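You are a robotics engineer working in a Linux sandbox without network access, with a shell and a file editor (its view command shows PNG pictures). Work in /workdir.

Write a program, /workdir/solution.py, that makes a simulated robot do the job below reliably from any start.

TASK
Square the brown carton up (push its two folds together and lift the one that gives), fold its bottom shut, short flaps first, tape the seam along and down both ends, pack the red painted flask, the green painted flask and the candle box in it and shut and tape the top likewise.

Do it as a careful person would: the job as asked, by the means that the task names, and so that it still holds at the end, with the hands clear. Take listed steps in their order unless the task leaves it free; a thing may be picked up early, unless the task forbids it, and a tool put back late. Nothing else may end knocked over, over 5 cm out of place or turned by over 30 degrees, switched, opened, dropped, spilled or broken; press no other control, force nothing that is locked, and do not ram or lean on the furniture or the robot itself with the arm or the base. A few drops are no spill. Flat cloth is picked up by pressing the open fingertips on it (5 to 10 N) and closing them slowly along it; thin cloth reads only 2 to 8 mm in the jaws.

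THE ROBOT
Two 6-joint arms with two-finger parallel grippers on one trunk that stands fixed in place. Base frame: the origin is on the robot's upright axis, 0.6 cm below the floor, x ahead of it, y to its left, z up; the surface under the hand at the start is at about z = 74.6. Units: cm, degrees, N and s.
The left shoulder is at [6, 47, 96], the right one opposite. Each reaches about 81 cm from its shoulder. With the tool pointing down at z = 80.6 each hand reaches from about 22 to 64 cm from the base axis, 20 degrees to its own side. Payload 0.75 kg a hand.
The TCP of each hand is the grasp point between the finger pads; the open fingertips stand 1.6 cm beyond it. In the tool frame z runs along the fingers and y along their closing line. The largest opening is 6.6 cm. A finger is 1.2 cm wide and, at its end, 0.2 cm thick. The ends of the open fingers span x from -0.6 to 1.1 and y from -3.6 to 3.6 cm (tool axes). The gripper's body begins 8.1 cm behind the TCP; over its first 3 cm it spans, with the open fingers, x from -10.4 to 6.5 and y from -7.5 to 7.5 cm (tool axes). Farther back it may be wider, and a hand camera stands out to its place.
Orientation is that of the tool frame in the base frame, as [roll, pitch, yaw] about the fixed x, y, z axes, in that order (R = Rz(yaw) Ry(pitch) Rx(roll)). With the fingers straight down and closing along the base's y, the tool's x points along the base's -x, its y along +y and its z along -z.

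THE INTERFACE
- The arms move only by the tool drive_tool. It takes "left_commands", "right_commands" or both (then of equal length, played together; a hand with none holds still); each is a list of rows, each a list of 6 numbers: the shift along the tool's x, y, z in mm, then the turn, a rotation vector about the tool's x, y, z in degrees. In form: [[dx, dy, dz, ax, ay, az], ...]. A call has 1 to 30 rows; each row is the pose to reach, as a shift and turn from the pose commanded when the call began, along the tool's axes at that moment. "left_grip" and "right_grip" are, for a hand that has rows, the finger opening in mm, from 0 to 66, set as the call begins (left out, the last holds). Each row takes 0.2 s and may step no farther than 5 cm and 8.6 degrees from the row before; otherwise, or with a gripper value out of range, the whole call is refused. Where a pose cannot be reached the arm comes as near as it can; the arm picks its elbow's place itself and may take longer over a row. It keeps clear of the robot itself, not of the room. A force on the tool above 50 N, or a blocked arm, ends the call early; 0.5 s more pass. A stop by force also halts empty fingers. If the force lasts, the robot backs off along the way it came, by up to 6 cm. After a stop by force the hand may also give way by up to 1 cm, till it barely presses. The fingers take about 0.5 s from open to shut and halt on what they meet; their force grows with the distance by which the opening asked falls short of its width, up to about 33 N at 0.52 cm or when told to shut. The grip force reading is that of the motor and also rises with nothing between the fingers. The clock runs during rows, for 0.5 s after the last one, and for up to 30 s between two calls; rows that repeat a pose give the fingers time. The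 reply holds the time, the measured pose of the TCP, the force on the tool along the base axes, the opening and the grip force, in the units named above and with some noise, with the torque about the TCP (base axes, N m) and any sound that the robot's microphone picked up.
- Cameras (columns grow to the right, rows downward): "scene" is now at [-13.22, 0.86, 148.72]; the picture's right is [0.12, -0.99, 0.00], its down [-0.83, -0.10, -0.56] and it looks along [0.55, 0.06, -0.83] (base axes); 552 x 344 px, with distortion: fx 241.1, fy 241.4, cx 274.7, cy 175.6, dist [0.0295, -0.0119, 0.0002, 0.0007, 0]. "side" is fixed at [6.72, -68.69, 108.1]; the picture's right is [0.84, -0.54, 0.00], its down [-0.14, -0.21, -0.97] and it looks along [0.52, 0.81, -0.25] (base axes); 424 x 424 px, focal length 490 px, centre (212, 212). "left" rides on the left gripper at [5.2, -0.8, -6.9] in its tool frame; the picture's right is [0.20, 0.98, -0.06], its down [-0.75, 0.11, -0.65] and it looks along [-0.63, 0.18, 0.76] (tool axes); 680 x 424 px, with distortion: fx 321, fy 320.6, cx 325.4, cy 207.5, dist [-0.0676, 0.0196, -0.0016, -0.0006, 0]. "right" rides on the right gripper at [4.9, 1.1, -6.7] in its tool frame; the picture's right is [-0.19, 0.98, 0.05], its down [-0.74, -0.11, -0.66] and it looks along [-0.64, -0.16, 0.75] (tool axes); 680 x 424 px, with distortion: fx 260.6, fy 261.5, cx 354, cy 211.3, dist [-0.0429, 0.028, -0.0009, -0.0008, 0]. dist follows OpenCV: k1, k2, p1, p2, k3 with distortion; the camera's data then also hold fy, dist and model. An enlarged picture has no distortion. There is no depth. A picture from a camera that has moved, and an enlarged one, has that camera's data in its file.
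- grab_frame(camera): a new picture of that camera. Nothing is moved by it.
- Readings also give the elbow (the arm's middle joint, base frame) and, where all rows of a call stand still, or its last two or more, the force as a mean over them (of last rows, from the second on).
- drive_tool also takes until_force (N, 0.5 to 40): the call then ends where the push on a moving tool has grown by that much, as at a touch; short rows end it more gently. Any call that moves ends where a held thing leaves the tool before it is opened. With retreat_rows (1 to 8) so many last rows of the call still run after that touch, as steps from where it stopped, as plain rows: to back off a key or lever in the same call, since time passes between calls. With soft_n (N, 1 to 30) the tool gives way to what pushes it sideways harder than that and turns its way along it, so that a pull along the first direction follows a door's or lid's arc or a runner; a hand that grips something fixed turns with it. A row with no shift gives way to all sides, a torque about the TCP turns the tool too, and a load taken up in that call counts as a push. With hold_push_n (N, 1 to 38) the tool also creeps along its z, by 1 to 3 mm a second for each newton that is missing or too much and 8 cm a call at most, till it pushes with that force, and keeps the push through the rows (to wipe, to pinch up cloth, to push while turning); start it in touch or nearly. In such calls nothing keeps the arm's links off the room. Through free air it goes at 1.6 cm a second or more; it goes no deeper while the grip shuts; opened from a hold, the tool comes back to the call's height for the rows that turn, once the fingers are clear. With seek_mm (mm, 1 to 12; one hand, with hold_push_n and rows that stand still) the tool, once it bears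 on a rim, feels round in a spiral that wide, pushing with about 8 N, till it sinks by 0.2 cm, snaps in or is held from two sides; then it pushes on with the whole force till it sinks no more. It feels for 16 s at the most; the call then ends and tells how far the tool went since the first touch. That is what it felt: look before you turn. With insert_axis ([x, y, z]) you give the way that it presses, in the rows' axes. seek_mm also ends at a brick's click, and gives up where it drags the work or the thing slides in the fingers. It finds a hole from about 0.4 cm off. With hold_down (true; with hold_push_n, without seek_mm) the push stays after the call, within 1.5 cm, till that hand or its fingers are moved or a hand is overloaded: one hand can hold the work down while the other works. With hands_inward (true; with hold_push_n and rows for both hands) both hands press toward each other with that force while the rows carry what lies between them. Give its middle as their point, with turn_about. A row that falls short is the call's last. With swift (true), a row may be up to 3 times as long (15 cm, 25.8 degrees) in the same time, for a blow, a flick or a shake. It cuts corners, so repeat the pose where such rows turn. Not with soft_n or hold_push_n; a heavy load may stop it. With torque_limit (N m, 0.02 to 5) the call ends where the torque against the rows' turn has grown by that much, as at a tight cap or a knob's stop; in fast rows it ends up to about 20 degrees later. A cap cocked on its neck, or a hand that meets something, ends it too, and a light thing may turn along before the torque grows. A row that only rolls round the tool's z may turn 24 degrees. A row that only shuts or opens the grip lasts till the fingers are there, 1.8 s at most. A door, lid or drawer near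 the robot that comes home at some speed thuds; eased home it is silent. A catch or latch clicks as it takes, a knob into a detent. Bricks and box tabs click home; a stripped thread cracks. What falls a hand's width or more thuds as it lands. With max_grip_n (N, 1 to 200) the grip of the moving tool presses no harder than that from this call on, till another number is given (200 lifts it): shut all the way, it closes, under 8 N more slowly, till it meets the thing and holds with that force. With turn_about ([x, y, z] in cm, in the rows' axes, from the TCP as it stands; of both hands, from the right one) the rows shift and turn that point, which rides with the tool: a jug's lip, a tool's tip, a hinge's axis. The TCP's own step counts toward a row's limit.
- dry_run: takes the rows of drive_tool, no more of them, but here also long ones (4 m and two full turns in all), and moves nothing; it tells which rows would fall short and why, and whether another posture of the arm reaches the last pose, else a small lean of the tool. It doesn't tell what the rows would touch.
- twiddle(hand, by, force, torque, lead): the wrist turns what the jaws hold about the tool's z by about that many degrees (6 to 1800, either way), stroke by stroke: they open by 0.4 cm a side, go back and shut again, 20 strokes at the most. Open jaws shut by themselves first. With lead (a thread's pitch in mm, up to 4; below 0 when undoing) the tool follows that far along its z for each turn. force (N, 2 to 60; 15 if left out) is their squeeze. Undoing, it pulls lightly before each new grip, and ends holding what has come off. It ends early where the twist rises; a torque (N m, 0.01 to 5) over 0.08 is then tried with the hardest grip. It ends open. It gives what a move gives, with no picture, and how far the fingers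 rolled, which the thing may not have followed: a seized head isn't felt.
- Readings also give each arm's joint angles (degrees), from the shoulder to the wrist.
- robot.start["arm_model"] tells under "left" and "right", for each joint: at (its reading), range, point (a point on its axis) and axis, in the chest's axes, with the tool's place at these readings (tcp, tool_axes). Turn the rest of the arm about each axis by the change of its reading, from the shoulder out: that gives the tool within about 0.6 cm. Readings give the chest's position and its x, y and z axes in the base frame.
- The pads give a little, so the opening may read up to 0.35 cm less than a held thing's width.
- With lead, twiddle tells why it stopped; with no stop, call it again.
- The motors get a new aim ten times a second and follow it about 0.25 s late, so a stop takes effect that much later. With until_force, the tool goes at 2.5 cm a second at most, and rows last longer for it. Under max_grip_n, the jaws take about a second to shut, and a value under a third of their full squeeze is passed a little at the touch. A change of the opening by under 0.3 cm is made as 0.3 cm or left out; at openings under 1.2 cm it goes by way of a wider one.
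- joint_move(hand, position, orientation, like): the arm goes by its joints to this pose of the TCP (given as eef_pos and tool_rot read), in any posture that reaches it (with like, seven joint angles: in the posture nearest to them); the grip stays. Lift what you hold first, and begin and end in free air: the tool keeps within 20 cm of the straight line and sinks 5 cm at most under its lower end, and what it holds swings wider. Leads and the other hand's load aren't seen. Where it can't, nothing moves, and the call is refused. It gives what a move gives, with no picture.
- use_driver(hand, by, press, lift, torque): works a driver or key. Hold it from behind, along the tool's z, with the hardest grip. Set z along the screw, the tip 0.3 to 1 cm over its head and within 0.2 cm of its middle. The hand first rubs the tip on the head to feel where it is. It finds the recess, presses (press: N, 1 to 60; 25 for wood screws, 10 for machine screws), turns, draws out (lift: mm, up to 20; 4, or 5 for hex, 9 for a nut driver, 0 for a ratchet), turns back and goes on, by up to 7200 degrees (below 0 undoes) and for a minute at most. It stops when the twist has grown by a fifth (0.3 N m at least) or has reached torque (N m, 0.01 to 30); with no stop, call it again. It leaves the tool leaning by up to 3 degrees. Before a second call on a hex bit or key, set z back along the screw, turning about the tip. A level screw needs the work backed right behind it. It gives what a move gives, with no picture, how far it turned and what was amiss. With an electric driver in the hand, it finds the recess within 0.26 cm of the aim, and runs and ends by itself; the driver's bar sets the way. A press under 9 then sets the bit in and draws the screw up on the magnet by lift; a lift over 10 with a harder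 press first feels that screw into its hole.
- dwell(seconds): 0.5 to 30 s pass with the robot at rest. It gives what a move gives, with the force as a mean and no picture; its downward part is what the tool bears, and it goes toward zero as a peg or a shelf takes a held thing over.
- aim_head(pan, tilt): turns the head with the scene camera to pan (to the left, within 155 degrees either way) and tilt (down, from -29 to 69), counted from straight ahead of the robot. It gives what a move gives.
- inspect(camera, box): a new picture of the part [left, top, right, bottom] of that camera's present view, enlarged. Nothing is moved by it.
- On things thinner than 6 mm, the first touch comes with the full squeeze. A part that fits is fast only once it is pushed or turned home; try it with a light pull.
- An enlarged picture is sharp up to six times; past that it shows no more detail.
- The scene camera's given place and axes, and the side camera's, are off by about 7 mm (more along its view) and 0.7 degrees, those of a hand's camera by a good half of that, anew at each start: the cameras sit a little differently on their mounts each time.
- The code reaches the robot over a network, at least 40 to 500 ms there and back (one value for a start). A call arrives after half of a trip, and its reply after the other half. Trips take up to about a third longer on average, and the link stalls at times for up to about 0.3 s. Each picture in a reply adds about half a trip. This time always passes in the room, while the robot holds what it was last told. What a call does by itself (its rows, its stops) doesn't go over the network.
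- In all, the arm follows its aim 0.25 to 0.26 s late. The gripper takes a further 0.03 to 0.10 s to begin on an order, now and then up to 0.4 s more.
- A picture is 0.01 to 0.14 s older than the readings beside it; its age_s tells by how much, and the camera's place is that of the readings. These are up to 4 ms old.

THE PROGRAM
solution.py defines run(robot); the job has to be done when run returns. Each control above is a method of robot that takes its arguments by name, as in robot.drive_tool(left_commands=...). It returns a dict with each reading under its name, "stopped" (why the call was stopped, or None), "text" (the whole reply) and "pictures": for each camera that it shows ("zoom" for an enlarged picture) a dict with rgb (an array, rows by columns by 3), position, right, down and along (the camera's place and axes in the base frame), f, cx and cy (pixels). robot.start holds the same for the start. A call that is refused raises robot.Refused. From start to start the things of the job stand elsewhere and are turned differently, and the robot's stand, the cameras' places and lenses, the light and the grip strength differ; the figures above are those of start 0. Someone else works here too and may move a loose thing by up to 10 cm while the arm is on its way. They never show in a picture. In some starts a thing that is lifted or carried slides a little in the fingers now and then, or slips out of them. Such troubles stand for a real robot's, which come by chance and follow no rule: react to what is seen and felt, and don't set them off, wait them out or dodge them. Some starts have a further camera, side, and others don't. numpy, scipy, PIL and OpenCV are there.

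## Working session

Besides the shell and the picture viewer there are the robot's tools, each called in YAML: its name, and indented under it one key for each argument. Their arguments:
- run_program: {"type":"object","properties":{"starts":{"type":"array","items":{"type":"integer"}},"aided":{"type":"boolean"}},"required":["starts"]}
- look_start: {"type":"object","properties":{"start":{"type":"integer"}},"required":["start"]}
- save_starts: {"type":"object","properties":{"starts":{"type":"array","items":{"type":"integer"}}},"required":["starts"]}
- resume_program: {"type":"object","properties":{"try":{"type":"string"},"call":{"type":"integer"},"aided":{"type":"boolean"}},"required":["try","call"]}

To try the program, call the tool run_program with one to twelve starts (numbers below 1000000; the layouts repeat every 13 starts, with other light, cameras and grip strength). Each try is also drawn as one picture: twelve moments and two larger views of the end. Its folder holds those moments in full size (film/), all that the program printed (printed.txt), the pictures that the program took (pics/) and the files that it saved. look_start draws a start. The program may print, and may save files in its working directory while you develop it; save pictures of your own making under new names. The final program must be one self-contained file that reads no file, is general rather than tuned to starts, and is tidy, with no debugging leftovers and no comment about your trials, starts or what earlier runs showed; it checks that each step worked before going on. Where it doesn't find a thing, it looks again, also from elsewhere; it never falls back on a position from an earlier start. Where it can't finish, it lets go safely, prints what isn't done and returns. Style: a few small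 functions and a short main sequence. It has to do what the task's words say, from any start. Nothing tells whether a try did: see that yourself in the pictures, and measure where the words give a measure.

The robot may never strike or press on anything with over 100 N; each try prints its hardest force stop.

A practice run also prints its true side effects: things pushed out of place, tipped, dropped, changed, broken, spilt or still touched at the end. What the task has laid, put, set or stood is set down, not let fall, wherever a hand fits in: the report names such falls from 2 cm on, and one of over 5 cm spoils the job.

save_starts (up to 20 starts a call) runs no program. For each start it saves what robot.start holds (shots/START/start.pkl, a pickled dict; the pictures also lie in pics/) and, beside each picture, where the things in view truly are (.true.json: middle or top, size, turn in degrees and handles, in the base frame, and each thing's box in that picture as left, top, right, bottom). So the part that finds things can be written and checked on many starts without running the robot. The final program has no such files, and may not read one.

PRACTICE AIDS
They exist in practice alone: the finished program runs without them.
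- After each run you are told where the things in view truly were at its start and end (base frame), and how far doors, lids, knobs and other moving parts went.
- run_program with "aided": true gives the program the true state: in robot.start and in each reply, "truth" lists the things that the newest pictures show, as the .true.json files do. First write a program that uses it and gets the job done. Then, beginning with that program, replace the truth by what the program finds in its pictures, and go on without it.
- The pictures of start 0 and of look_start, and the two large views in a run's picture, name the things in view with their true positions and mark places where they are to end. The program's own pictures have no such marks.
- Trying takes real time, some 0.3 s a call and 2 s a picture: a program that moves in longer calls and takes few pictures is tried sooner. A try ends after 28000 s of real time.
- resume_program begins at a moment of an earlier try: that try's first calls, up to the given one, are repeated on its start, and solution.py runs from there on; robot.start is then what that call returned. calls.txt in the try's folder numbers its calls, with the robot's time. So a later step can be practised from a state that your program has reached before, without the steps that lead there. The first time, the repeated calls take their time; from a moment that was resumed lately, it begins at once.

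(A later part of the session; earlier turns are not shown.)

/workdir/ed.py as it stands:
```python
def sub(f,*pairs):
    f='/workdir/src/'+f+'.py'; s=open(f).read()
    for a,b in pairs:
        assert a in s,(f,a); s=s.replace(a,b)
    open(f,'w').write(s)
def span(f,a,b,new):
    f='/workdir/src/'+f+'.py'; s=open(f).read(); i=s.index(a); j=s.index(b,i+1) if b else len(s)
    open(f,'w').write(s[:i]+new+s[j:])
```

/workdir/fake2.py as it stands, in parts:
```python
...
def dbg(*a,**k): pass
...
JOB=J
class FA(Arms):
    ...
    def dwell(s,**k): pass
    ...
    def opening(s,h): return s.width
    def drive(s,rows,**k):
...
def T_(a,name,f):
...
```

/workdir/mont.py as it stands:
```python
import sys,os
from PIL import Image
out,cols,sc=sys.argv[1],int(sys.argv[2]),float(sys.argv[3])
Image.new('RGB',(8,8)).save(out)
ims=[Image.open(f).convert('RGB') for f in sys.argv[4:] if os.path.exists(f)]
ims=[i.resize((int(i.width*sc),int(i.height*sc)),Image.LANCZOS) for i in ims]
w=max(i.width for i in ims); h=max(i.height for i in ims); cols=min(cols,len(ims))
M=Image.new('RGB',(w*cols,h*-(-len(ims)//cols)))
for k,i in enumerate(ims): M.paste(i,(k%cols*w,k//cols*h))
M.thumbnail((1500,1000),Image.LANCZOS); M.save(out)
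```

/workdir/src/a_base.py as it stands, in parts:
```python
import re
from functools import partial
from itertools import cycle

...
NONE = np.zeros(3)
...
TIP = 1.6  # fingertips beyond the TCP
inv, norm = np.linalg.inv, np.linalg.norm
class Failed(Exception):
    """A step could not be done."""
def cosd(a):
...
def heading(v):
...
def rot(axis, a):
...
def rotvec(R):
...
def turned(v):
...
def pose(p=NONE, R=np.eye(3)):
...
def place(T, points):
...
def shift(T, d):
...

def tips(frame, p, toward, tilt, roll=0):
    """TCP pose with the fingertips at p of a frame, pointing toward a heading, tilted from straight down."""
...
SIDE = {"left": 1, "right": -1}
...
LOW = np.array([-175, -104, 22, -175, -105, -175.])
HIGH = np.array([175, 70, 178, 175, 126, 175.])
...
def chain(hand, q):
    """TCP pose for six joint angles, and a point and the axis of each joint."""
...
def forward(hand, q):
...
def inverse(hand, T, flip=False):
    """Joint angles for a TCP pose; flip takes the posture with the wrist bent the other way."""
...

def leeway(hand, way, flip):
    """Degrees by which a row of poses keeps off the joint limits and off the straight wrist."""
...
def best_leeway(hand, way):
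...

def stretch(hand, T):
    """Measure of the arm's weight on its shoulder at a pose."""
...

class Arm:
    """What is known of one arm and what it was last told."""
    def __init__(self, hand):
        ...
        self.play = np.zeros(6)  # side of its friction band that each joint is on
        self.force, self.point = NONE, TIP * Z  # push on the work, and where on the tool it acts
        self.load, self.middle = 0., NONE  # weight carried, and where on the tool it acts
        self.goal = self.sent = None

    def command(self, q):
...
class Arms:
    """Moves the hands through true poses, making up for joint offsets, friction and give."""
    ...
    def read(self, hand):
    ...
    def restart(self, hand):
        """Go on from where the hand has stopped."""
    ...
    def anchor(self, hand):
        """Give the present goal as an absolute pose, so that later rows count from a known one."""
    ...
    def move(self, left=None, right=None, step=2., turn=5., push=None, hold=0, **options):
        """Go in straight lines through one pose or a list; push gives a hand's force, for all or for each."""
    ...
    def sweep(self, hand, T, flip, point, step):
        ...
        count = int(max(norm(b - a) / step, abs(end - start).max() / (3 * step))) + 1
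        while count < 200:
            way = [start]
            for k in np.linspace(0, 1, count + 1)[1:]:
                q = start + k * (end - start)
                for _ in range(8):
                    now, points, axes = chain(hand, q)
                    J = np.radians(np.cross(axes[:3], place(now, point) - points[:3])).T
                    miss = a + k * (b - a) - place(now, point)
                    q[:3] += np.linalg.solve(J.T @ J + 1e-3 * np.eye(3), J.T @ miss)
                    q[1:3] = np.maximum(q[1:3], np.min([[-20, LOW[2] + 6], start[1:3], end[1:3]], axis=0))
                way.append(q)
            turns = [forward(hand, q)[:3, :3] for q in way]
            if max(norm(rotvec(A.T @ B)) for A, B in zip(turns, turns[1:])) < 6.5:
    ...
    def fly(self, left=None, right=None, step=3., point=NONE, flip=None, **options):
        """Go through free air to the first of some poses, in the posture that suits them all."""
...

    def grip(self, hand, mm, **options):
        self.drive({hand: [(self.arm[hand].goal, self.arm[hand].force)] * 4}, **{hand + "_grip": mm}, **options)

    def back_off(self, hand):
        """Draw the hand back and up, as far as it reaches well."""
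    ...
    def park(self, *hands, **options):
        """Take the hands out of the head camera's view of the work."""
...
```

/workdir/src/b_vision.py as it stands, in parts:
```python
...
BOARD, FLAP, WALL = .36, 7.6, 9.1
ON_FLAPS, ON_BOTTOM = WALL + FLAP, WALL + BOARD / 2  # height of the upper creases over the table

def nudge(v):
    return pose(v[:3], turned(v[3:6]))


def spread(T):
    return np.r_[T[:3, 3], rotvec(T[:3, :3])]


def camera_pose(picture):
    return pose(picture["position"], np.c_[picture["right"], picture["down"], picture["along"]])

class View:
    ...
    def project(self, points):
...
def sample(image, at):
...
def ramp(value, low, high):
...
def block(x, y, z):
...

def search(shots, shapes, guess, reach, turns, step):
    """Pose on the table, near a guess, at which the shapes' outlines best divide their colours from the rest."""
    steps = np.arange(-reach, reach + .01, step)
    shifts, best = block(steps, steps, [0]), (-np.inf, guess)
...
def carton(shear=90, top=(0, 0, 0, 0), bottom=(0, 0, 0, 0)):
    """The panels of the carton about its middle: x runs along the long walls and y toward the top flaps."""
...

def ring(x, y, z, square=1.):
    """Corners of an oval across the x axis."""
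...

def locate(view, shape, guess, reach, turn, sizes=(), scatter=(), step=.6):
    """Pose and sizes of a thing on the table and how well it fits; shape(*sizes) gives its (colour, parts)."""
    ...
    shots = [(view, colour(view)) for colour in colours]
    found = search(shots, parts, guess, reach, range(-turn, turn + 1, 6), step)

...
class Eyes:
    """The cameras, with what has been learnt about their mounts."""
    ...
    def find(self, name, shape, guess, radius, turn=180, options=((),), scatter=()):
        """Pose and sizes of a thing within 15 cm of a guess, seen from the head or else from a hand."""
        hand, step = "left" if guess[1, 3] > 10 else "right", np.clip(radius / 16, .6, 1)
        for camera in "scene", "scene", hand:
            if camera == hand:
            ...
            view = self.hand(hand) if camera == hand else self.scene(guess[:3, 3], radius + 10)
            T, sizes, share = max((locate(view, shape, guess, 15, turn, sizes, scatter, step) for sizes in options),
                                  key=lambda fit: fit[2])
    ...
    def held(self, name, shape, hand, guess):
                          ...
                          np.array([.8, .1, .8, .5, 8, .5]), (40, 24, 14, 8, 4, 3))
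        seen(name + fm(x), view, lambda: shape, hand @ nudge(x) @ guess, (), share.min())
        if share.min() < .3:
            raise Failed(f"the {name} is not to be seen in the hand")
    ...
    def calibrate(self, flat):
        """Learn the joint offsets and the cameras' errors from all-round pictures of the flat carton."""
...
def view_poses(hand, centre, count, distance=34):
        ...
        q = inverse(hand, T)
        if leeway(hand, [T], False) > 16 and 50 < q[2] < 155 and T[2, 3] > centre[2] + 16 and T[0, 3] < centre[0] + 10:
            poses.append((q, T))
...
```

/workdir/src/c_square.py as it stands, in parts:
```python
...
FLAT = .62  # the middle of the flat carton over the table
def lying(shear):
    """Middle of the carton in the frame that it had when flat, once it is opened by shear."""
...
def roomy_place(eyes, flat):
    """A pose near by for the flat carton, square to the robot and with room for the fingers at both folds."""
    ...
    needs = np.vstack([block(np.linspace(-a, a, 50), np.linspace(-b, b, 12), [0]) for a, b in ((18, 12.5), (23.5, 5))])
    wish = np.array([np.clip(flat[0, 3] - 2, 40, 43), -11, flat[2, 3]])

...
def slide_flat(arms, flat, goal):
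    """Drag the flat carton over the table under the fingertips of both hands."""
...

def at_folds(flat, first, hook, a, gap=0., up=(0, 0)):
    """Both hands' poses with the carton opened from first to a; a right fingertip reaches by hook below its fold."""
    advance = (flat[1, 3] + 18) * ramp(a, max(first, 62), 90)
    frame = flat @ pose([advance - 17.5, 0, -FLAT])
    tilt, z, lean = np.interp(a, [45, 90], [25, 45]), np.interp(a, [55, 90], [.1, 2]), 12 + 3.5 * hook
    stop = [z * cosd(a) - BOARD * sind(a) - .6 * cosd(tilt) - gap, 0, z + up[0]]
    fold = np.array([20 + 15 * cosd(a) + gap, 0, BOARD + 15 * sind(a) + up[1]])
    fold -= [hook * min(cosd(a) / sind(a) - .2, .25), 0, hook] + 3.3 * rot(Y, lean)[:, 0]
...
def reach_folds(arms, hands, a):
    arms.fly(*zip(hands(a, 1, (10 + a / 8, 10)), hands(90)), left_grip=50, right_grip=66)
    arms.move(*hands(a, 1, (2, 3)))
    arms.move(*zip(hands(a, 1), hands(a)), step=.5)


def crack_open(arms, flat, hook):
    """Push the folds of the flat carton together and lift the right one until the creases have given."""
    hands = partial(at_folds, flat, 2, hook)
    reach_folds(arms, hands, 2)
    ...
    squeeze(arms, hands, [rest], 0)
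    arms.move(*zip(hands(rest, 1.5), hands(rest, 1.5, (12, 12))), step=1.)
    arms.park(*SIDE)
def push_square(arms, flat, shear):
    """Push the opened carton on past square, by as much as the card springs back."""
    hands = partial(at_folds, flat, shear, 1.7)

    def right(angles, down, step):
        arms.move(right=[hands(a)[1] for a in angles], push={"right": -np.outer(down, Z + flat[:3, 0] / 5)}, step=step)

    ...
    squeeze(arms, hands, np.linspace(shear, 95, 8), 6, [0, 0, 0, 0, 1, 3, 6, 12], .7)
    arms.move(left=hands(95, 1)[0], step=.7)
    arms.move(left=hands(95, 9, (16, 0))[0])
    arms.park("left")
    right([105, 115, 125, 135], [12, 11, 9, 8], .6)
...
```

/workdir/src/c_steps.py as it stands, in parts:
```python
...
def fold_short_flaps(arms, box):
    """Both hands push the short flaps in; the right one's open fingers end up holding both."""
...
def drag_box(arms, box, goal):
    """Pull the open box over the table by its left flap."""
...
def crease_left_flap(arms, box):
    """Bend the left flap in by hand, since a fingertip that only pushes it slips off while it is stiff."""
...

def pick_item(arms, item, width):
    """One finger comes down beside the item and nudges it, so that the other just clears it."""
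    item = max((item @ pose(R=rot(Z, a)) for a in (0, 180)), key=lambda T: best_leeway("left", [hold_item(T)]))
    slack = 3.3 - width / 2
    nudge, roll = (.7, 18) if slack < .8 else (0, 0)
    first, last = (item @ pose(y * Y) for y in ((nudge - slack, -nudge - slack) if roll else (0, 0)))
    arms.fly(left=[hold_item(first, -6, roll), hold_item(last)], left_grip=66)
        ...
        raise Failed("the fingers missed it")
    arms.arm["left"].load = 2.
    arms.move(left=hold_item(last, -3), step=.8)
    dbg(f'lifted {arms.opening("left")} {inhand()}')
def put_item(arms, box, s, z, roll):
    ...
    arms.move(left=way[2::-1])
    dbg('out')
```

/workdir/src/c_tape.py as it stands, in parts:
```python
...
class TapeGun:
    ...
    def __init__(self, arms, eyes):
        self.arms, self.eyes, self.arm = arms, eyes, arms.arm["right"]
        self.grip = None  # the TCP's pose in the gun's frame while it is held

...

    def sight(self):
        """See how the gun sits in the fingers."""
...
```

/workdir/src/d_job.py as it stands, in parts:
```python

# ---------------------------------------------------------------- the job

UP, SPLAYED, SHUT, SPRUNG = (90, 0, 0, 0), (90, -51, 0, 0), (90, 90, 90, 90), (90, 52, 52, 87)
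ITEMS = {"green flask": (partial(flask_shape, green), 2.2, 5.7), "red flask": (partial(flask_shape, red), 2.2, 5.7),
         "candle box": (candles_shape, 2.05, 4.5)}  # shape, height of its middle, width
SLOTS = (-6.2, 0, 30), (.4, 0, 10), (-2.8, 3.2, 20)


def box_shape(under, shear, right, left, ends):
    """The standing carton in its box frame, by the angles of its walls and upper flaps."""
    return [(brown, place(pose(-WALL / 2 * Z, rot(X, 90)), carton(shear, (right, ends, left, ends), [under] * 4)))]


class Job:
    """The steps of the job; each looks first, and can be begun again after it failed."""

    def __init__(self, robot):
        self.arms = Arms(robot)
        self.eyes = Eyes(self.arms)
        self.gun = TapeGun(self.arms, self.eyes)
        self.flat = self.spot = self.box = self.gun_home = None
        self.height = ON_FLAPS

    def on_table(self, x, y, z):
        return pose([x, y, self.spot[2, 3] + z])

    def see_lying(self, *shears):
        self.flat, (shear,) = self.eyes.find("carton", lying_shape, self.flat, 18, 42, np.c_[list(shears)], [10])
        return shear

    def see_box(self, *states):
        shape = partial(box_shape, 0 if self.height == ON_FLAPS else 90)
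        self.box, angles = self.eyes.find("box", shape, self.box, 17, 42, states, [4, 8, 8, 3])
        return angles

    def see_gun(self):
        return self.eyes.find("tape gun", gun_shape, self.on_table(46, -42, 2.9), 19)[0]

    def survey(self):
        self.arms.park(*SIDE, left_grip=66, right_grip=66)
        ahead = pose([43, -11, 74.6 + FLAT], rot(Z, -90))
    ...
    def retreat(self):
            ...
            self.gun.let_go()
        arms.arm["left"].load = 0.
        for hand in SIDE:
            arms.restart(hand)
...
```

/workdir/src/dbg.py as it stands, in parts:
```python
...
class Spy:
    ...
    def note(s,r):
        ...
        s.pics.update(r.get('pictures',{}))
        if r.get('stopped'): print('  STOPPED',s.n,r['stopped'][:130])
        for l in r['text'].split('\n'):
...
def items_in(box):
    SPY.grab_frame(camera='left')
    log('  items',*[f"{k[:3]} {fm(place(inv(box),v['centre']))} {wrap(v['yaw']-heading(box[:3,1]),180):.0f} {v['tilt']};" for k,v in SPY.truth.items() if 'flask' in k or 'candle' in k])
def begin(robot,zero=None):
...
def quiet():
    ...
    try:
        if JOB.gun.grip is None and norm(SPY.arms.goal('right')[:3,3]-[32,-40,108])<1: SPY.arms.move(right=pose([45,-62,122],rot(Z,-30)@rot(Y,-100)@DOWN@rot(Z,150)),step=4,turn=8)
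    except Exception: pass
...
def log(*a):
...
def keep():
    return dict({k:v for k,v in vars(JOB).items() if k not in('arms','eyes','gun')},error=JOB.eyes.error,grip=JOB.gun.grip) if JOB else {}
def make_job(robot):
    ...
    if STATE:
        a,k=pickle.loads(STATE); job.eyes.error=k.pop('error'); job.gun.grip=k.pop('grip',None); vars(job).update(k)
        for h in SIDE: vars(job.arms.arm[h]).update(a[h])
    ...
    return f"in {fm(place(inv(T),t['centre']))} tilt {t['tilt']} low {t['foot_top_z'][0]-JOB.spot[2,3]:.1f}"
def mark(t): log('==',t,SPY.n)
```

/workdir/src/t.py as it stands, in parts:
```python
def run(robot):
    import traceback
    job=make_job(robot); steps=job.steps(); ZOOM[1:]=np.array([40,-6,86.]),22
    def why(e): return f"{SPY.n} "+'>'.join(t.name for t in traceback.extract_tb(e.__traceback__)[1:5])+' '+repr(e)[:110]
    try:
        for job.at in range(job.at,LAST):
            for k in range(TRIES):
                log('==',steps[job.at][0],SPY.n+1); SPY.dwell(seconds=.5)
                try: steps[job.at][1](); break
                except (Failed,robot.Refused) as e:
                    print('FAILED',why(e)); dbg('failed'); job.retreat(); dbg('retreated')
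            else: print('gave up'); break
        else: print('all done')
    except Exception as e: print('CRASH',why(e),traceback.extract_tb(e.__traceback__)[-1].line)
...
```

```bash
cd /workdir && cat v.py; ls shots | head -30; grep -h "^# carton" runs/08[4-9]*/log.txt | head -0; for d in runs/08[0-9]*; do echo -n "$d: "; grep -B1 -m1 "^sq 2 7" $d/log.txt | head -1 | cut -c1-60; done 2>/dev/null | grep carton
```

```text
import sys,glob,pickle,time,json
exec(''.join(open(f).read() for f in sorted(glob.glob('/workdir/src/[a-f]_*.py'))))
np.set_printoptions(precision=2,suppress=True,linewidth=200)
def fm(v,n=1): return ','.join(f'{x:.{n}f}' for x in v)
def mk(d):
    v=View.__new__(View); vars(v).update(d); return v
def draw(view,parts=None,col=(0,255,0),im=None,k=1):
    if im is None: im=cv2.resize(np.uint8(np.clip(view.rgb[...,::-1]*190,0,255)),None,fx=k,fy=k)
    if parts is not None:
        w,n=outline(view,parts,4)
        for p in view.project(w@np.vstack(parts)): cv2.circle(im,tuple(np.int32(16*((p.clip(-999,9999)+.5)*k-.5))),12,col,-1,cv2.LINE_AA,4)
    return im
def grey(a): return cv2.cvtColor(np.uint8(np.clip(np.nan_to_num(a,nan=.3)*200,0,255)),cv2.COLOR_GRAY2BGR)
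def sheet(ims,cols,k=1.,f='/tmp/a.png'):
    H=max(i.shape[0] for i in ims);W=max(i.shape[1] for i in ims); S=np.zeros((H*-(-len(ims)//cols),W*cols,3),np.uint8)
    for n,i in enumerate(ims): S[n//cols*H:n//cols*H+i.shape[0],n%cols*W:n%cols*W+i.shape[1]]=i
    cv2.imwrite(f,cv2.resize(S,None,fx=k,fy=k,interpolation=cv2.INTER_AREA))
CAL=sorted(glob.glob('/workdir/runs/06[89]*/cal.pkl'))
def true_flat(t):
    n=[k for k in('brown carton','left wall','back wall') if k in t][0]
    a=[v for k,v in t.items() if k in('brown carton','inside top')][0]['yaw']
    f=[np.array(t[k]['centre']) for k in('left bottom flap','back bottom flap','left top flap','back top flap')]; a=heading(f[1]+f[3]-f[0]-f[2])
    return pose(t['brown carton']['centre']+rot(Z,a)@[7.5,0,-.18],rot(Z,a))
def load(f):
    D=pickle.load(open(f,'rb')); x=pickle.load(open('/workdir/ba.pkl','rb'))[f]; W0=camera_pose(D['wide']); F=true_flat(D['truth'])@pose(.62*Z)
    G=F@inv(F@pose(x[:3],rot(Z,x[3])))
    for k in 'scene','tray','gun','scene2': D[k]=mk(D[k]); D[k].pose=G@W0@nudge(x[4:10])@inv(W0)@D[k].pose
    D['table']=F[2,3]-.62; D['F']=F
    return D
def tp(t): return pose(t['centre'],rot(Z,t['yaw']))
def shot_truth(n):
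    t={}
    for f in glob.glob(f'/workdir/shots/{n}/pics/*.true.json'):
        d=json.load(open(f)); d=d if isinstance(d,list) else [v for v in d.values() if isinstance(v,list)][0]
        for v in d: t[v['name'].replace('brown carton ','')]=v
    for f in glob.glob('/workdir/runs/*/cal.pkl'):
        if int(f.split('start')[1].split('/')[0])==n: t={**pickle.load(open(f,'rb'))['truth'],**t}
    return t
0
1
10
11
12
2
3
4
5
6
7
8
9
runs/080_start8: runs/081_start8: runs/082_start8: runs/083_start8: runs/084_start2: # carton [77] 43.6,-10.9,75.6 -90 (1.16) s0.99
runs/084_start8: # carton [83] 41.1,-10.9,74.7 -90 (1.37) s0.99
runs/085_start8: runs/086_start8: runs/087_start8: runs/088_start13: # carton [73] 44.4,-8.7,75.3 -90 (1.46) s1.00
runs/088_start14: # carton [73] 41.8,-13.7,75.0 -87 (1.41) s0.97
runs/088_start15: # carton [72] 43.4,-10.9,75.7 -90 (1.28) s1.00
runs/088_start16: # carton [74] 41.1,-8.3,74.2 -79 (1.39) s1.00
runs/088_start17: # carton [73] 40.5,-11.7,74.3 -91 (1.51) s0.99
runs/089_start14: # carton [73] 41.9,-13.6,75.0 -87 (1.41) s0.96
runs/089_start17: # carton [93] 40.3,-11.0,74.3 -91 (1.50) s0.99
runs/089_start18: # carton [87] 42.2,-10.9,75.6 -94 (1.22) s1.00
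runs/089_start19: # carton [71] 43.0,-10.4,75.2 -85 (1.47) s0.99
```

```bash
cd /workdir && cat > /tmp/e1.py <<'E'
exec(open('/workdir/v.py').read())
for f in CAL:
    D=load(f); n=int(f.split('start')[1].split('/')[0])
    class E: 
        scene=lambda s,*a: D['wide_'] 
    t=shot_truth(n); g=t['red tape gun']
    G=tp(g); P=np.vstack([place(G,ring(0,5.4,5.4)[:,::-1]+[4,.3,0]),place(G,block([-15.4,-2.6],[-3,-.8],[0])),place(G,block([13,15.4],[-6.3,-2],[0]))])
    near=[P[abs(P[:,0]-x)<5][:,1].max() if (abs(P[:,0]-x)<5).any() else -99 for x in(40,43)]
    print(n%13,'flat',fm(D['F'][:2,3]),'%.0f'%heading(D['F'][:3,0]),'gun',fm(g['centre'][:2]),g['yaw'],'gun left edge',fm(near),'max',fm([P[:,1].max()]))
E
python3 /tmp/e1.py | sort -n
```

```text
1 flat 38.5,-10.4 -102 gun 39.5,-42.3 -60.0 gun left edge -40.2,-40.2 max -29.4
2 flat 45.2,-9.6 -90 gun 47.0,-41.7 -9.0 gun left edge -42.1,-37.7 max -36.7
3 flat 39.4,-7.4 -70 gun 46.2,-37.4 -42.0 gun left edge -36.3,-34.7 max -27.7
6 flat 44.7,-14.6 -68 gun 45.4,-41.6 -53.0 gun left edge -29.8,-39.3 max -29.8
8 flat 46.4,-14.9 -95 gun 49.1,-42.2 50.0 gun left edge -54.5,-35.5 max -31.7
11 flat 43.8,-8.4 -57 gun 45.8,-33.7 2.0 gun left edge -32.0,-28.7 max -27.9
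```

```bash
cd /workdir && grep -h "tape gun-\?[0-9]" runs/08[4-9]*/log.txt | cut -c1-90; for r in 086_start8 087_start8; do echo == $r; grep -E "^roll|FAILED|==|broken|cut" runs/$r/log.txt | sed -E 's/ C [^ ]+ [^ ]+ [0-9]+//; s/ (miss|l-?[0-9])[^ ]* ?[^ ]*,[^ ]*//g' | cut -c1-130; done; ls runs/089_start19/pics | grep left | tail -12
```

```text
# tape gun-0.1,-0.0,0.2,0.1,3.2,0.0 [185] 58.1,-15.0,109.3 121 () s0.65
# tape gun-0.6,0.0,-0.3,0.2,6.1,-0.1 [191] 58.7,-15.2,108.2 106 () s0.67
# tape gun-0.6,0.0,-0.2,0.1,6.2,-0.1 [412] 59.3,-14.2,100.7 104 () s0.61
# tape gun-0.7,0.0,-0.2,0.2,6.0,-0.1 [195] 58.7,-15.2,108.2 106 () s0.67
# tape gun-0.7,0.0,-0.2,0.2,6.0,-0.1 [195] 58.7,-15.2,108.2 106 () s0.67
# tape gun-0.4,0.0,-0.3,0.1,4.5,-0.1 [193] 56.7,-15.7,109.9 54 () s0.72
# tape gun-0.4,0.0,-0.2,0.1,1.6,-0.0 [286] 56.7,-16.1,109.9 41 () s0.76
# tape gun-0.3,-0.0,-0.1,0.2,2.6,-0.0 [197] 53.1,-14.2,109.7 51 () s0.66
# tape gun-0.2,0.0,0.3,0.1,4.0,-0.1 [177] 56.8,-14.3,110.1 49 () s0.71
# tape gun-0.4,0.0,0.2,0.2,2.3,-0.0 [271] 56.9,-15.1,110.0 47 () s0.72
# tape gun-0.0,0.0,0.3,0.1,8.6,-0.1 [179] 53.1,-13.3,108.5 58 () s0.41
# tape gun-0.0,-0.0,0.3,0.1,8.7,-0.0 [272] 53.3,-13.7,108.7 56 () s0.52
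# tape gun0.5,0.0,-0.0,0.1,-0.2,-0.1 [245] 53.0,-13.7,109.4 29 () s0.68
# tape gun0.5,0.0,-0.1,0.2,0.6,-0.1 [338] 53.2,-13.9,109.5 36 () s0.67
# tape gun-0.2,0.0,-0.1,0.2,5.3,-0.0 [237] 53.4,-14.4,109.6 53 () s0.63
# tape gun-1.2,-0.0,0.6,0.1,6.6,0.0 [253] 56.8,-13.9,109.0 55 () s0.13
# tape gun-0.4,-0.0,0.5,0.1,3.1,0.0 [177] 56.8,-14.2,109.4 52 () s0.74
# tape gun-0.5,-0.0,0.5,0.1,6.5,-0.1 [423] 57.2,-13.4,101.9 50 () s0.69
== 086_start8
== 087_start8
350_left.json
350_left.png
354_left.json
354_left.png
364_left.json
364_left.png
400_left.json
400_left.png
404_left.json
404_left.png
414_left.json
414_left.png
```

```bash
cd /workdir && for r in 086_start8 087_start8; do echo == $r; grep -E "^roll|FAILED|==|broken|cut" runs/$r/printed.txt | awk '{s=$1" "$2" "$3; for(i=4;i<=NF;i++) if($i~/rip|snap/) s=s" "$i; printf "%s | ", s}' | cut -c1-1100; echo; done; python3 mont.py /tmp/a.png 3 .6 $(ls runs/089_start19/pics/*_left.png | tail -9 | sed -n '3p;6p;9p') $(grep -E "^# (green|red|candle)" runs/089_start19/log.txt | sed -E 's/.*\[([0-9]+)\].*/runs\/089_start19\/d0\1s.jpg/' | head -3)
```

```text
== 086_start8

== 087_start8
```

View /tmp/a.png

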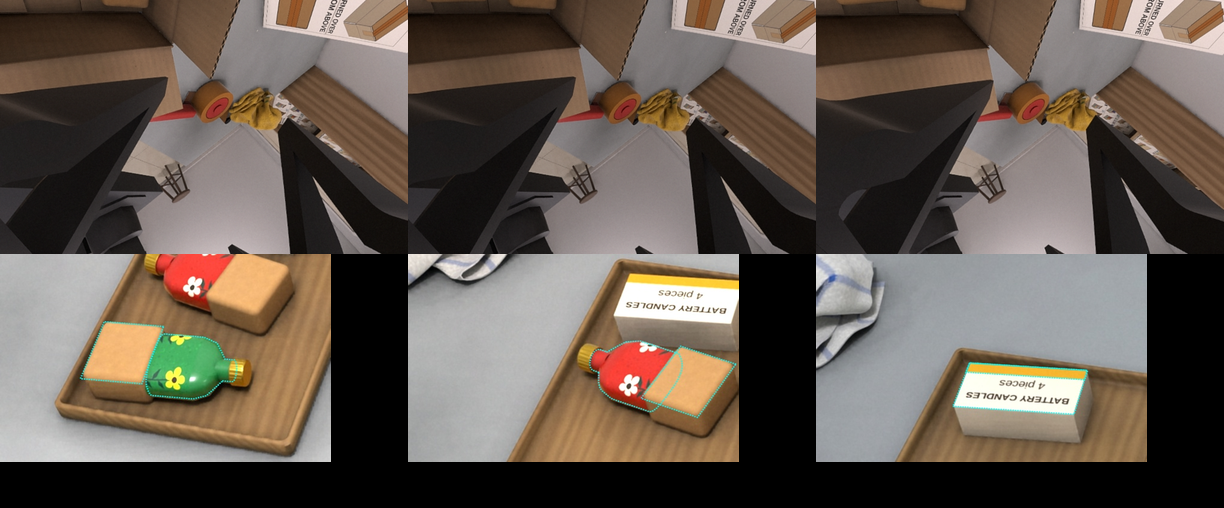

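```bash
cd /workdir && cat > /tmp/e1.py <<'E'
exec(open('/workdir/v.py').read())
for n in range(13):
    t=shot_truth(n); I={k[:3]:v for k,v in t.items() if 'flask' in k or 'candle' in k}; o=f'{n:2d}'
    for k,v in sorted(I.items()):
        item=max((tp(v)@pose(R=rot(Z,a)) for a in(0,180)),key=lambda T:best_leeway('left',[hold_item(T)])); g=[]
        for sgn in(1,-1):
            best=(9,'-')
            for k2,u in I.items():
                if k2!=k:
                    for d in np.arange(0,6,.1):
                        p=place(inv(tp(u))@item,block([.2,1.4,2.6],[sgn*(v['size'][1]/2+d)],[0]))
                        if (abs(p[:,:2])<np.array(u['size'][:2])/2).all(1).any(): best=min(best,(d,k2[0])); break
            g.append('%.1f%s'%best)
        o+=f" | {k} {fm(v['centre'][:2],0)} {heading(item[:3,0]):.0f} w{v['size'][1]} L{g[0]} R{g[1]}"
    print(o)
E
python3 /tmp/e1.py; ls runs/087_start8 | head -20; grep -c . runs/08[567]_start8/log.txt; cut -c1-150 runs/087_start8/log.txt | head -30
```

```text
 0 | can 54,26 -103 w4.6 L9.0- R1.4g | gre 48,29 -102 w6.2 L1.4c R2.6r | red 40,32 -117 w6.2 L2.4g R9.0-
 1 | can 54,24 -102 w4.8 L9.0- R3.0r | gre 38,22 89 w5.4 L9.0- R2.4r | red 46,20 -88 w5.4 L2.4c R2.6g
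 2 | can 58,23 58 w4.6 L2.9r R9.0- | gre 41,28 96 w5.7 L9.0- R4.3r | red 49,23 -107 w5.7 L1.9c R1.8g
 3 | can 52,27 -104 w4.3 L9.0- R3.2r | gre 36,30 89 w5.8 L9.0- R2.2r | red 43,28 83 w5.8 L2.0g R3.5c
 4 | can 48,21 -94 w4.8 L9.0- R1.6g | gre 41,23 -95 w5.9 L1.6c R1.7r | red 34,25 82 w5.9 L9.0- R1.5g
 5 | can 60,27 -13 w4.5 L9.0- R9.0- | gre 52,26 -102 w5.6 L9.0- R3.4r | red 43,29 -105 w5.6 L3.3g R9.0-
 6 | can 58,26 -95 w4.5 L9.0- R2.0r | gre 42,29 84 w5.4 L9.0- R3.4r | red 51,27 -112 w5.4 L2.2c R2.8g
 7 | can 45,27 -92 w4.8 L9.0- R1.9g | gre 38,25 -76 w5.8 L1.4c R2.1r | red 30,24 99 w5.8 L9.0- R1.8g
 8 | can 60,26 -69 w4.3 L9.0- R4.9g | gre 50,26 -99 w6.2 L4.2c R1.7r | red 42,25 -94 w6.2 L1.5g R9.0-
 9 | can 50,27 -93 w4.6 L9.0- R1.6r | gre 36,26 72 w5.4 L9.0- R1.8r | red 44,28 88 w5.4 L1.1g R1.7c
10 | can 54,17 -98 w4.8 L9.0- R3.6g | gre 45,18 -101 w5.6 L3.6c R3.0r | red 36,18 90 w5.6 L9.0- R3.5g
11 | can 50,33 -91 w4.9 L9.0- R1.9r | gre 35,28 94 w5.6 L9.0- R2.4r | red 43,32 88 w5.6 L2.8g R1.8c
12 | can 56,21 -99 w4.5 L9.0- R2.6g | gre 48,22 -93 w5.5 L2.6c R3.0r | red 40,22 97 w5.5 L9.0- R3.6g
calls.txt
d0185.jpg
d0187s.jpg
d0193.jpg
d0198.jpg
d0204.jpg
d0208s.jpg
film
film.png
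log.txt
pics
printed.txt
solution.py
states.pkl
v0187.pkl
v0208.pkl
runs/085_start8/log.txt:15
runs/086_start8/log.txt:21
runs/087_start8/log.txt:6
free [185] C 45.3,2.8,86.0 146.0 90 W90 b87,87,52,52 t0,0,0,0 l-0.3,-0.1,0.3 r0.2,0.0,-0.2  
# box [187] 40.7,-3.4,90.8 146 (91,52,52,61) s0.71
long 1 flat [193] C 45.2,2.7,86.0 146.0 90 b90,90,90,52 t0,0,0,1 l-0.4,-0.1,-0.2 
both flat [198] C 45.1,2.5,86.0 146.0 90 b90,90,90,90 t0,0,-2,2 l-0.5,-0.3,-0.3 r0.0,0.1,0.1 
straddle [204] C 45.3,2.8,86.0 146.0 90 t0,0,0,0 l-0.3,-0.2,-0.0 
# box [208] 40.5,-3.4,90.8 146 (92,90,92,90) s0.95
```

```bash
cd /workdir && cp -r src src_089 && cat > /tmp/ed1.py <<'E'
exec(open('/workdir/ed.py').read())
span('a_base','def leeway(','def stretch(','''def reach(hand, q, aim, point=NONE, least=LOW[1:3]):
    """Joint angles that bring a point of the tool to an aim while the wrist joints stay as in q."""
    q = q.copy()
    for _ in range(8):
        T, points, axes = chain(hand, q)
        J = np.radians(np.cross(axes[:3], place(T, point) - points[:3])).T
        q[:3] += np.linalg.solve(J.T @ J + 1e-3 * np.eye(3), J.T @ (aim - place(T, point)))
        q[1:3] = np.maximum(q[1:3], least)
    return q


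def leeway(hand, way, flip):
    """Degrees by which a row of poses keeps off the joint limits."""
    Q = np.array([inverse(hand, T, flip) for T in way])
    if len(Q) > 1 and abs(np.diff(Q, axis=0)).max() > 150:
        return -99.
    return min((Q - LOW).min(), (HIGH - Q).min())


def best_leeway(hand, way):
    """Leeway in the better posture, also from the straight wrist."""
    return min(max(leeway(hand, way, False), leeway(hand, way, True)), *(inverse(hand, T)[4] - 5 for T in way))


''')
span('a_base','def stretch(','class Arm:','')
sub('a_base',('''        self.force, self.point = NONE, TIP * Z  # push on the work, and where on the tool it acts
        self.load, self.middle = 0., NONE  # weight carried, and where on the tool it acts
        self.goal = self.sent = None
''','''        self.force = NONE  # push on the work
        self.goal = self.sent = None
        self.carry()

    def carry(self, home=None, load=0., middle=NONE, point=TIP * Z):
        """Note what is held: the TCP pose that sets it back, its weight, its middle and its working point."""
        self.home, self.load, self.middle, self.point = home, load, middle, point
'''),
('''        while count < 200:
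            way = [start]
            for k in np.linspace(0, 1, count + 1)[1:]:
                q = start + k * (end - start)
                for _ in range(8):
                    now, points, axes = chain(hand, q)
                    J = np.radians(np.cross(axes[:3], place(now, point) - points[:3])).T
                    miss = a + k * (b - a) - place(now, point)
                    q[:3] += np.linalg.solve(J.T @ J + 1e-3 * np.eye(3), J.T @ miss)
                    q[1:3] = np.maximum(q[1:3], np.min([[-20, LOW[2] + 6], start[1:3], end[1:3]], axis=0))
                way.append(q)
''','''        least = np.min([[-20, LOW[2] + 6], start[1:3], end[1:3]], axis=0)
        while count < 200:
            way = [reach(hand, start + k * (end - start), a + k * (b - a), point, least)
                   for k in np.linspace(0, 1, count + 1)]
'''),
('''    def grip(self, hand, mm, **options):
        self.drive({hand: [(self.arm[hand].goal, self.arm[hand].force)] * 4}, **{hand + "_grip": mm}, **options)
''','''    def hover(self, hand, T, height=0., **options):
        """Go to where the hand gets to T by sinking, which works with a straight wrist too."""
        flip = abs(inverse(hand, T)[3]) > 90
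        q = reach(hand, inverse(hand, T, flip), T[:3, 3] + height * Z)
        self.fly(**{hand: forward(hand, q)}, flip=flip, **options)

    def rise(self, hand, height, step=.7):
        """Go straight up or down with the wrist joints still."""
        way = self.goal(hand)[:3, 3] + np.linspace(NONE, height * Z, int(abs(height) / step) + 2)[1:]
        self.drive({hand: [(reach(hand, self.arm[hand].goal, p), NONE) for p in way]})

    def grip(self, hand, mm):
        self.drive({hand: [(self.arm[hand].goal, self.arm[hand].force)] * 4}, **{hand + "_grip": min(mm, 66)})

    def put_back(self, hand):
        """Set what the hand carries down where it came from."""
        arm = self.arm[hand]
        self.hover(hand, pose([41, 41 * SIDE[hand], 109], arm.home[:3, :3]), step=2.)
        self.hover(hand, arm.home, 4, step=2.)
        self.rise(hand, -4, .6)
        arm.carry()
        self.rise(hand, 0)
        self.grip(hand, 10 * self.opening(hand) + 28)
        self.rise(hand, 10, 2.)

    def ease_off(self, hand):
        """Stop pushing and let go of anything that isn't carried."""
        if self.opening(hand) < 1:
            self.arm[hand].carry()
        self.restart(hand)
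        self.anchor(hand)
        if not self.arm[hand].load and self.opening(hand) > .12:
            self.grip(hand, 10 * self.opening(hand) + 20)
'''))
sub('b_vision',('if leeway(hand, [T], False) > 16 and 50 < q[2] < 155 and T[2, 3] > centre[2] + 16 and T[0, 3] < centre[0] + 10:',
 '''clear = T[2, 3] > centre[2] + 16 and T[0, 3] < centre[0] + 10
        if clear and leeway(hand, [T], False) > 16 and 50 < q[2] < 155 and q[4] > 21:'''),
 ('if share.min() < .3:','if share.max() < .3:'),('(), share.min())','(), share.max())'),
 ('''        """Pose and sizes of a thing within 15 cm of a guess, seen from the head or else from a hand."""
        hand, step = "left" if guess[1, 3] > 10 else "right", np.clip(radius / 16, .6, 1)
''','''        """Pose and sizes of a thing round about a guess, seen from the head or else from a hand."""
        hand = "left" if guess[1, 3] > 10 else "right"
        within, step = max(15, 30 - radius), np.clip(radius / 16, .6, 1)
'''),('locate(view, shape, guess, 15, turn','locate(view, shape, guess, within, turn'),
 ('guess, reach, turns, step','guess, within, turns, step'),('np.arange(-reach, reach + .01, step)','np.arange(-within, within + .01, step)'),
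 ('guess, reach, turn, sizes=()','guess, within, turn, sizes=()'),('guess, reach, range(','guess, within, range('),
 ('def nudge(v):\n    return pose(v[:3], turned(v[3:6]))\n\n\ndef spread(T):\n    return np.r_[T[:3, 3], rotvec(T[:3, :3])]\n\n\n',''))
sub('a_base',('def tips(','''def nudge(v):
    return pose(v[:3], turned(v[3:6]))


def is_near(A, B, cm, degrees):
    change = inv(A) @ B
    return np.hypot(norm(change[:3, 3]) / cm, norm(rotvec(change[:3, :3])) / degrees) < 1


def tips('''))
# squaring
sub('c_square',('-11, flat[2, 3]])','-12.5, flat[2, 3]])'),('flat[0, 3] - 2, 40, 43)','flat[0, 3] - 2, 40, 42)'),
('''def at_folds(flat, first, hook, a, gap=0., up=(0, 0)):
    """Both hands' poses with the carton opened from first to a; a right fingertip reaches by hook below its fold."""
    advance = (flat[1, 3] + 18) * ramp(a, max(first, 62), 90)
    frame = flat @ pose([advance - 17.5, 0, -FLAT])
''','''def at_folds(flat, hook, advance, a, gap=(0, 0), up=(0, 0)):
    """Both hands' poses with the carton opened to a; a right fingertip reaches by hook below its fold."""
    frame = flat @ pose([advance * ramp(a, 58, 82) - 18.2, 0, -FLAT])
'''),('.6 * cosd(tilt) - gap,','.6 * cosd(tilt) - gap[0],'),('15 * cosd(a) + gap,','15 * cosd(a) + gap[1],'),
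('''    arms.fly(*zip(hands(a, 1, (10 + a / 8, 10)), hands(90)), left_grip=50, right_grip=66)
    arms.move(*hands(a, 1, (2, 3)))
    arms.move(*zip(hands(a, 1), hands(a)), step=.5)
''','''    """The left fingertips are set on the table as a stop, and the right hand pushes the carton up to them."""
    arms.fly(*zip(hands(a, (.5, 1.7), (10 + a / 8, 10)), hands(90)), left_grip=50, right_grip=66)
    arms.move(*hands(a, (0, 1.7), (2, 3)))
    arms.move(*zip(hands(a, (0, 1.7)), hands(a)), step=.5)
'''),
('hands = partial(at_folds, flat, 2, hook)','hands = partial(at_folds, flat, hook, 0)'),
('hands(rest, 1.5), hands(rest, 1.5, (12, 12))','hands(rest, (1, 1.5), (.7, 0)), hands(rest, (1.5, 1.5), (12, 12))'),
('hands = partial(at_folds, flat, shear, 1.7)','hands = partial(at_folds, flat, 1.7, max(0, flat[:2, 3].sum() - 31.5) * (shear < 58))'),
('''    arms.move(left=hands(95, 1)[0], step=.7)
    arms.move(left=hands(95, 9, (16, 0))[0])
''','''    arms.move(*hands(97, (4, 0)), push={"right": -12 * slant}, step=.7)
    dbg('left off')
    arms.move(left=hands(97, (9, 0), (16, 0))[0])
'''),
('-np.outer(down, Z + flat[:3, 0] / 5)','-np.outer(down, slant)'),
('''
    def right(angles, down, step):''','''    slant = Z + flat[:3, 0] / 5

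    def right(angles, down, step):'''))
# gun
span('c_tape','        self.grip = None  #','    def sight(','''        self.home = self.grip = None  # where the gun lay, and the TCP's pose in its frame

    def held_at(self, grip):
        self.grip = grip
        self.arm.carry(self.home @ grip, 5, place(inv(grip), NONE), place(inv(grip), ROLLER))

    def take(self, gun):
        arms, G = self.arms, gun @ GUN_GRIP
        self.home = gun if self.home is None else self.home
        arms.hover("right", G, 8, right_grip=56)
        arms.rise("right", -7.7, .8)
        arms.grip("right", 0)
        if not 1.7 < arms.opening("right") < 2.7:
            raise Failed("the fingers missed the tape gun's handle")
        self.held_at(GUN_GRIP)
        arms.rise("right", 4)
        arms.hover("right", shift(G, 30 * Z), step=2.)

    def put_back(self):
        self.arms.put_back("right")
        self.arms.park("right")
        self.home = None

''')
sub('c_steps',('''def pick_item(arms, item, width):
    """One finger comes down beside the item and nudges it, so that the other just clears it."""
    item = max((item @ pose(R=rot(Z, a)) for a in (0, 180)), key=lambda T: best_leeway("left", [hold_item(T)]))
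    slack = 3.3 - width / 2
''','''def handy(item):
    """The item's frame, turned end for end if that suits the arm better."""
    return max((item @ pose(R=rot(Z, a)) for a in (0, 180)), key=lambda T: best_leeway("left", [hold_item(T)]))


def pick_item(arms, item, width):
    """One finger comes down beside the item and nudges it, so that the other just clears it."""
    item, slack = handy(item), 3.3 - width / 2
'''),('nudge, roll = (.7, 18)','aside, roll = (.7, 18)'),('((nudge - slack, -nudge - slack)','((aside - slack, -aside - slack)'),
('    arms.arm["left"].load = 2.\n','    arms.arm["left"].carry(arms.goal("left"), 2)\n'),
('''    arms.arm["left"].load = 0.
    arms.grip("left", min(66, 10 * arms.opening("left") + 9))''','''    arms.arm["left"].carry()
    arms.grip("left", 10 * arms.opening("left") + 9)'''),
("""    dbg('out')
""","""    dbg('out')
    arms.park("left")


def is_inside(arms, eyes, box, colour):
    \"\"\"Whether a thing of this colour is seen in the open box.\"\"\"
    arms.fly(right=tips(box, [-3, 10, 11], -90, 0), right_grip=66)
    view = eyes.hand("right")
    seen('inside', view, partial(box_shape, 90), box, SPLAYED, 0)
    items_in(box)
    arms.park("right")
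    floor = place(box, block(range(-9, 10), range(-7, 7), [4 - ON_BOTTOM]))
    log('# area', *[np.sum(sample(c(view), view.project(floor)) > .5) for c in (red, green, pale)])
    return np.sum(sample(colour(view), view.project(floor)) > .5) > 8
"""))
sub('b_vision',('def ring(','''def pale(view):
    return ramp(view.rgb.min(2) / (view.rgb.max(2) + .15), .45, .65) * (view.rgb.min(2) > .3)


def ring('''))
open('/workdir/src/d_job.py','w').write('''
# ---------------------------------------------------------------- the job

UP, SPLAYED, SHUT, SPRUNG = (90, 0, 0, 0), (90, -51, 0, 0), (90, 90, 90, 90), (90, 52, 52, 87)
ITEMS = {  # shape, colour, height of its middle, width, and its place in the box
    "red flask": (partial(flask_shape, red), red, 2.2, 5.7, (-5.7, 0, 30)),
    "green flask": (partial(flask_shape, green), green, 2.2, 5.7, (.4, 0, 10)),
    "candle box": (candles_shape, pale, 2.05, 4.5, (-2.6, 3.2, 20))}


def box_shape(under, shear, right, left, ends):
    """The standing carton in its box frame, by the angles of its walls and upper flaps."""
    return [(brown, place(pose(-WALL / 2 * Z, rot(X, 90)), carton(shear, (right, ends, left, ends), [under] * 4)))]


class Job:
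    """The steps of the job; each looks first, and can be begun again after it failed."""

    def __init__(self, robot):
        self.troubles = Failed, robot.Refused
        self.arms = Arms(robot)
        self.eyes = Eyes(self.arms)
        self.gun = TapeGun(self.arms, self.eyes)
        self.flat = self.spot = self.box = None
        self.height = ON_FLAPS

    def attempt(self, step, hands=tuple(SIDE)):
        """Do a step; if it fails, draw these hands back and begin it again."""
        for tries_left in 3, 2, 1, 0:
            try:
                return step()
            except self.troubles as trouble:
                failed(trouble)
                self.retreat(hands)
                if not tries_left:
                    raise Failed(trouble)

    def retreat(self, hands):
        """Let go of the work, put back what is carried and take the hands away."""
        arms = self.arms
        for _ in range(4):
            with suppress(*self.troubles):
                for hand in hands:
                    arms.ease_off(hand)
                for hand in hands:
                    arms.back_off(hand)
                for hand in hands:
                    if arms.arm[hand].load:
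                        arms.put_back(hand)
                    arms.park(hand)
                return
        raise Failed("the hands can't be drawn back")

    def on_table(self, x, y, z):
        return pose([x, y, self.spot[2, 3] + z])

    def see_lying(self, *shears):
        self.flat, (shear,) = self.eyes.find("carton", lying_shape, self.flat, 18, 42, np.c_[list(shears)], [10])
        return shear

    def see_box(self, *states):
        shape = partial(box_shape, 0 if self.height == ON_FLAPS else 90)
        self.box, angles = self.eyes.find("box", shape, self.box, 17, 42, states, [4, 8, 8, 3])
        return angles

    def close_in(self, hand, grip, *thing):
        """Find a thing and bring a hand over it; then look again, as it may have been moved meanwhile."""
        first = self.eyes.find(*thing)
        self.arms.hover(hand, grip(first[0]), 8, **{hand + "_grip": 66})
        second = self.eyes.find(*thing)
        return first if is_near(first[0], second[0], 1, 8) else second

    def survey(self):
        self.arms.park(*SIDE, left_grip=66, right_grip=66)
        ahead = pose([43, -11, 74.6 + FLAT], rot(Z, -90))
        flat, (_, up) = self.eyes.find("carton", lying_shape, ahead, 18, 60, [(2, 0)], [.1, 2])
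        self.flat = self.eyes.calibrate(shift(flat, up * Z))
        self.spot = pose([41, -4.5, self.flat[2, 3] - FLAT], rot(Z, 146))  # where both arms reach the box well

    def square(self):
        hooks = cycle([-.1, -.25, .1])
        for enough in [87] * 6 + [83] * 3:
            shear = self.see_lying(2, 25, 55, 88)
            if shear > enough:
                stand_up(self.arms, self.flat @ lying(shear), self.spot)
                self.box = shift(self.spot, self.height * Z)
                return
            goal = roomy_place(self.eyes, self.flat) if shear < 10 else self.flat
            if not is_near(goal, self.flat, 2.2, 8):
                slide_flat(self.arms, self.flat, goal)
            elif shear < 10:
                crack_open(self.arms, self.flat, next(hooks))
            else:
                push_square(self.arms, self.flat, shear)
        raise Failed("the carton does not stay square")

    def centre(self, *states):
        """Look at the box, and bring it back to its spot if it has strayed."""
        for _ in range(3):
            angles, aim = self.see_box(*states), shift(self.spot, self.height * Z)
            if angles[2] > 20 or is_near(aim, self.box, 2.5, 6):
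                return angles
            drag_box(self.arms, self.box, aim)
        return self.see_box(*states)

    def fold(self, right):
        _, right, left, _ = self.centre((90, right, 0, 0), (90, right, 0, 55), (90, right, 45, 85), SPRUNG, SHUT)
        if left < 20:
            fold_short_flaps(self.arms, self.box)
            crease_left_flap(self.arms, self.box)
        fold_long_flaps(self.arms, self.box, 15 - min(right, 52))
        if min(self.see_box(SHUT, SPRUNG)[1:3]) < 75:
            raise Failed("the flaps are not down")

    def take_gun(self):
        thing = "tape gun", gun_shape, self.on_table(46, -42, 2.9), 19
        self.gun.take(self.close_in("right", lambda gun: gun @ GUN_GRIP, *thing)[0])

    def shut(self, right):
        for _ in range(2):
            self.fold(right)
            mark('tape')
            self.attempt(self.take_gun, ["right"])
            unbroken = self.gun.tape(self.box)
            self.gun.put_back()
            if min(self.see_box(SHUT, SPRUNG)[1:3]) < 75:
                raise Failed("the tape does not hold the flaps")
            if not is_taped(self.arms, self.eyes, self.box):
                raise Failed("the tape has gaps")
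            if unbroken:
                return
            print('# broken strip')

    def is_bottom_up(self):
        self.see_box(SHUT)
        return tape_shows(self.eyes.scene(self.box[:3, 3], 15), self.box).mean() > .75

    def turn_over(self):
        self.spot[1, 3] = -3.3
        if self.is_bottom_up():
            roll_over(self.arms, shift(self.box, -8.3 * Z), shift(self.spot, (8.3 + BOARD / 2) * Z))
        if self.is_bottom_up():
            raise Failed("the box is still bottom up")
        self.height = ON_BOTTOM
        self.box = shift(self.spot, self.height * Z)

    def pack(self, name):
        shape, colour, height, width, slot = ITEMS[name]
        if self.centre(UP, SPLAYED)[1] > -35:
            splay_flap(self.arms, self.box)
            self.centre(SPLAYED)
        if is_inside(self.arms, self.eyes, self.box, colour):
            return
        thing = name, shape, self.on_table(46, 24, height), 8, 180, [[0]], [.06]
        item, (size,) = self.close_in("left", lambda item: hold_item(handy(item), 2), *thing)
        pick_item(self.arms, item, width * (1 + size))
        put_item(self.arms, self.box, *slot)
        if not is_inside(self.arms, self.eyes, self.box, colour):
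            raise Failed("it is not to be seen in the box")

    def steps(self):
        return [("find the carton", self.survey), ("square it up", self.square),
                ("shut and tape the bottom", partial(self.shut, UP[1])), ("turn it over", self.turn_over),
                *((f"pack the {name}", partial(self.pack, name)) for name in ITEMS),
                ("shut and tape the top", partial(self.shut, SPLAYED[1]))]
''')
sub('a_base',('import re\n','import re\nfrom contextlib import suppress\n'))
open('/workdir/src/z_run.py','w').write('''

def run(robot):
    job = Job(robot)
    steps = job.steps()
    for i, (name, step) in enumerate(steps):
        try:
            job.attempt(step)
        except Failed as trouble:
            print(f"Could not {name}: {trouble}. Not done: {', '.join(name for name, _ in steps[i:])}.")
            return
    print("The box is packed, and taped shut at the bottom and the top.")
''')
open('/workdir/src/t.py','w').write('''def run(robot):
    job=make_job(robot); steps=job.steps(); ZOOM[1:]=np.array([40,-6,86.]),22
    try:
        for job.at in range(job.at,LAST):
            log('==',steps[job.at][0],SPY.n+1); SPY.dwell(seconds=.5)
            job.attempt(steps[job.at][1])
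        print('all done')
    except Failed as e: print('gave up',e)
    except Exception as e: print('CRASH',why(e),traceback.extract_tb(e.__traceback__)[-1].line)
    quiet()
LAST=8
''')
sub('dbg',('''    SPY.grab_frame(camera='left')
    log('  items\'''','''    log('  items\''''),("if JOB.gun.grip is None and","if not JOB.gun.arm.load and"),
("not in('arms','eyes','gun')},error=JOB.eyes.error,grip=JOB.gun.grip)","not in('arms','eyes','gun','troubles')},error=JOB.eyes.error,grip=JOB.gun.grip,home=JOB.gun.home)"),
("job.gun.grip=k.pop('grip',None);","job.gun.grip=k.pop('grip',None); job.gun.home=k.pop('home',None);"),
("def mark(t)",'''import traceback
def why(e): return f"{SPY.n} "+'>'.join(t.name for t in traceback.extract_tb(e.__traceback__)[1:6])+' '+str(e)[:70]
def failed(e):
    print('FAILED',why(e)); dbg('failed'); failed.n=getattr(failed,'n',0)+1
    if failed.n>6: raise RuntimeError('too many')
def mark(t)'''),("print('  STOPPED'","log('  STOPPED'"))
E
python3 /tmp/ed1.py && ./mk.sh && cat > /tmp/e2.py <<'E'
exec(open('/workdir/fake2.py').read())
for n in range(13):
    t=shot_truth(n); g=tp(t['red tape gun']); a=FA(); a.width=2.2; G=TapeGun(a,None); box=pose([41,-4.5,74+16.7],rot(Z,146)); print(n,end=' ')
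    T_(a,'take',lambda:G.take(g)); print(fm(inverse('right',g@GUN_GRIP)[3:],0),end=' ')
    T_(a,'tape',lambda:G.tape(box)); T_(a,'back',G.put_back)
    for k,v in t.items():
        if 'flask' in k or 'candle' in k:
            a.width=v['size'][1]; a.park('left'); a.hover('left',hold_item(handy(tp(v)),2),8); T_(a,k[:1],lambda:(pick_item(a,tp(v),a.width),a.put_back('left')))
    print()
a=FA(); T_(a,'inside',lambda:a.fly(right=tips(pose([41,-3.3,83.3],rot(Z,146)),[-3,10,11],-90,0)))
for x,y in(40,-12.5),(42,-12.5),(43,-10),(44,-8.7),(40,-6),(42,-15):
    a=FA(); F=pose([x,y,74.6],rot(Z,-90)); print('\n',x,y,end=' '); T_(a,'crack',lambda:crack_open(a,F,-.1)); T_(a,'push',lambda:push_square(a,F,24)); T_(a,'stand',lambda:stand_up(a,shift(F,[0,.7-max(0,x+y-31.5),0])@lying(90),pose([41,-4.5,74],rot(Z,146))))
E
python3 /tmp/e2.py
```

```text
Traceback (most recent call last):
  File "/tmp/e2.py", line 3, in <module>
    t=shot_truth(n); g=tp(t['red tape gun']); a=FA(); a.width=2.2; G=TapeGun(a,None); box=pose([41,-4.5,74+16.7],rot(Z,146)); print(n,end=' ')
                          ~^^^^^^^^^^^^^^^^
KeyError: 'red tape gun'
```

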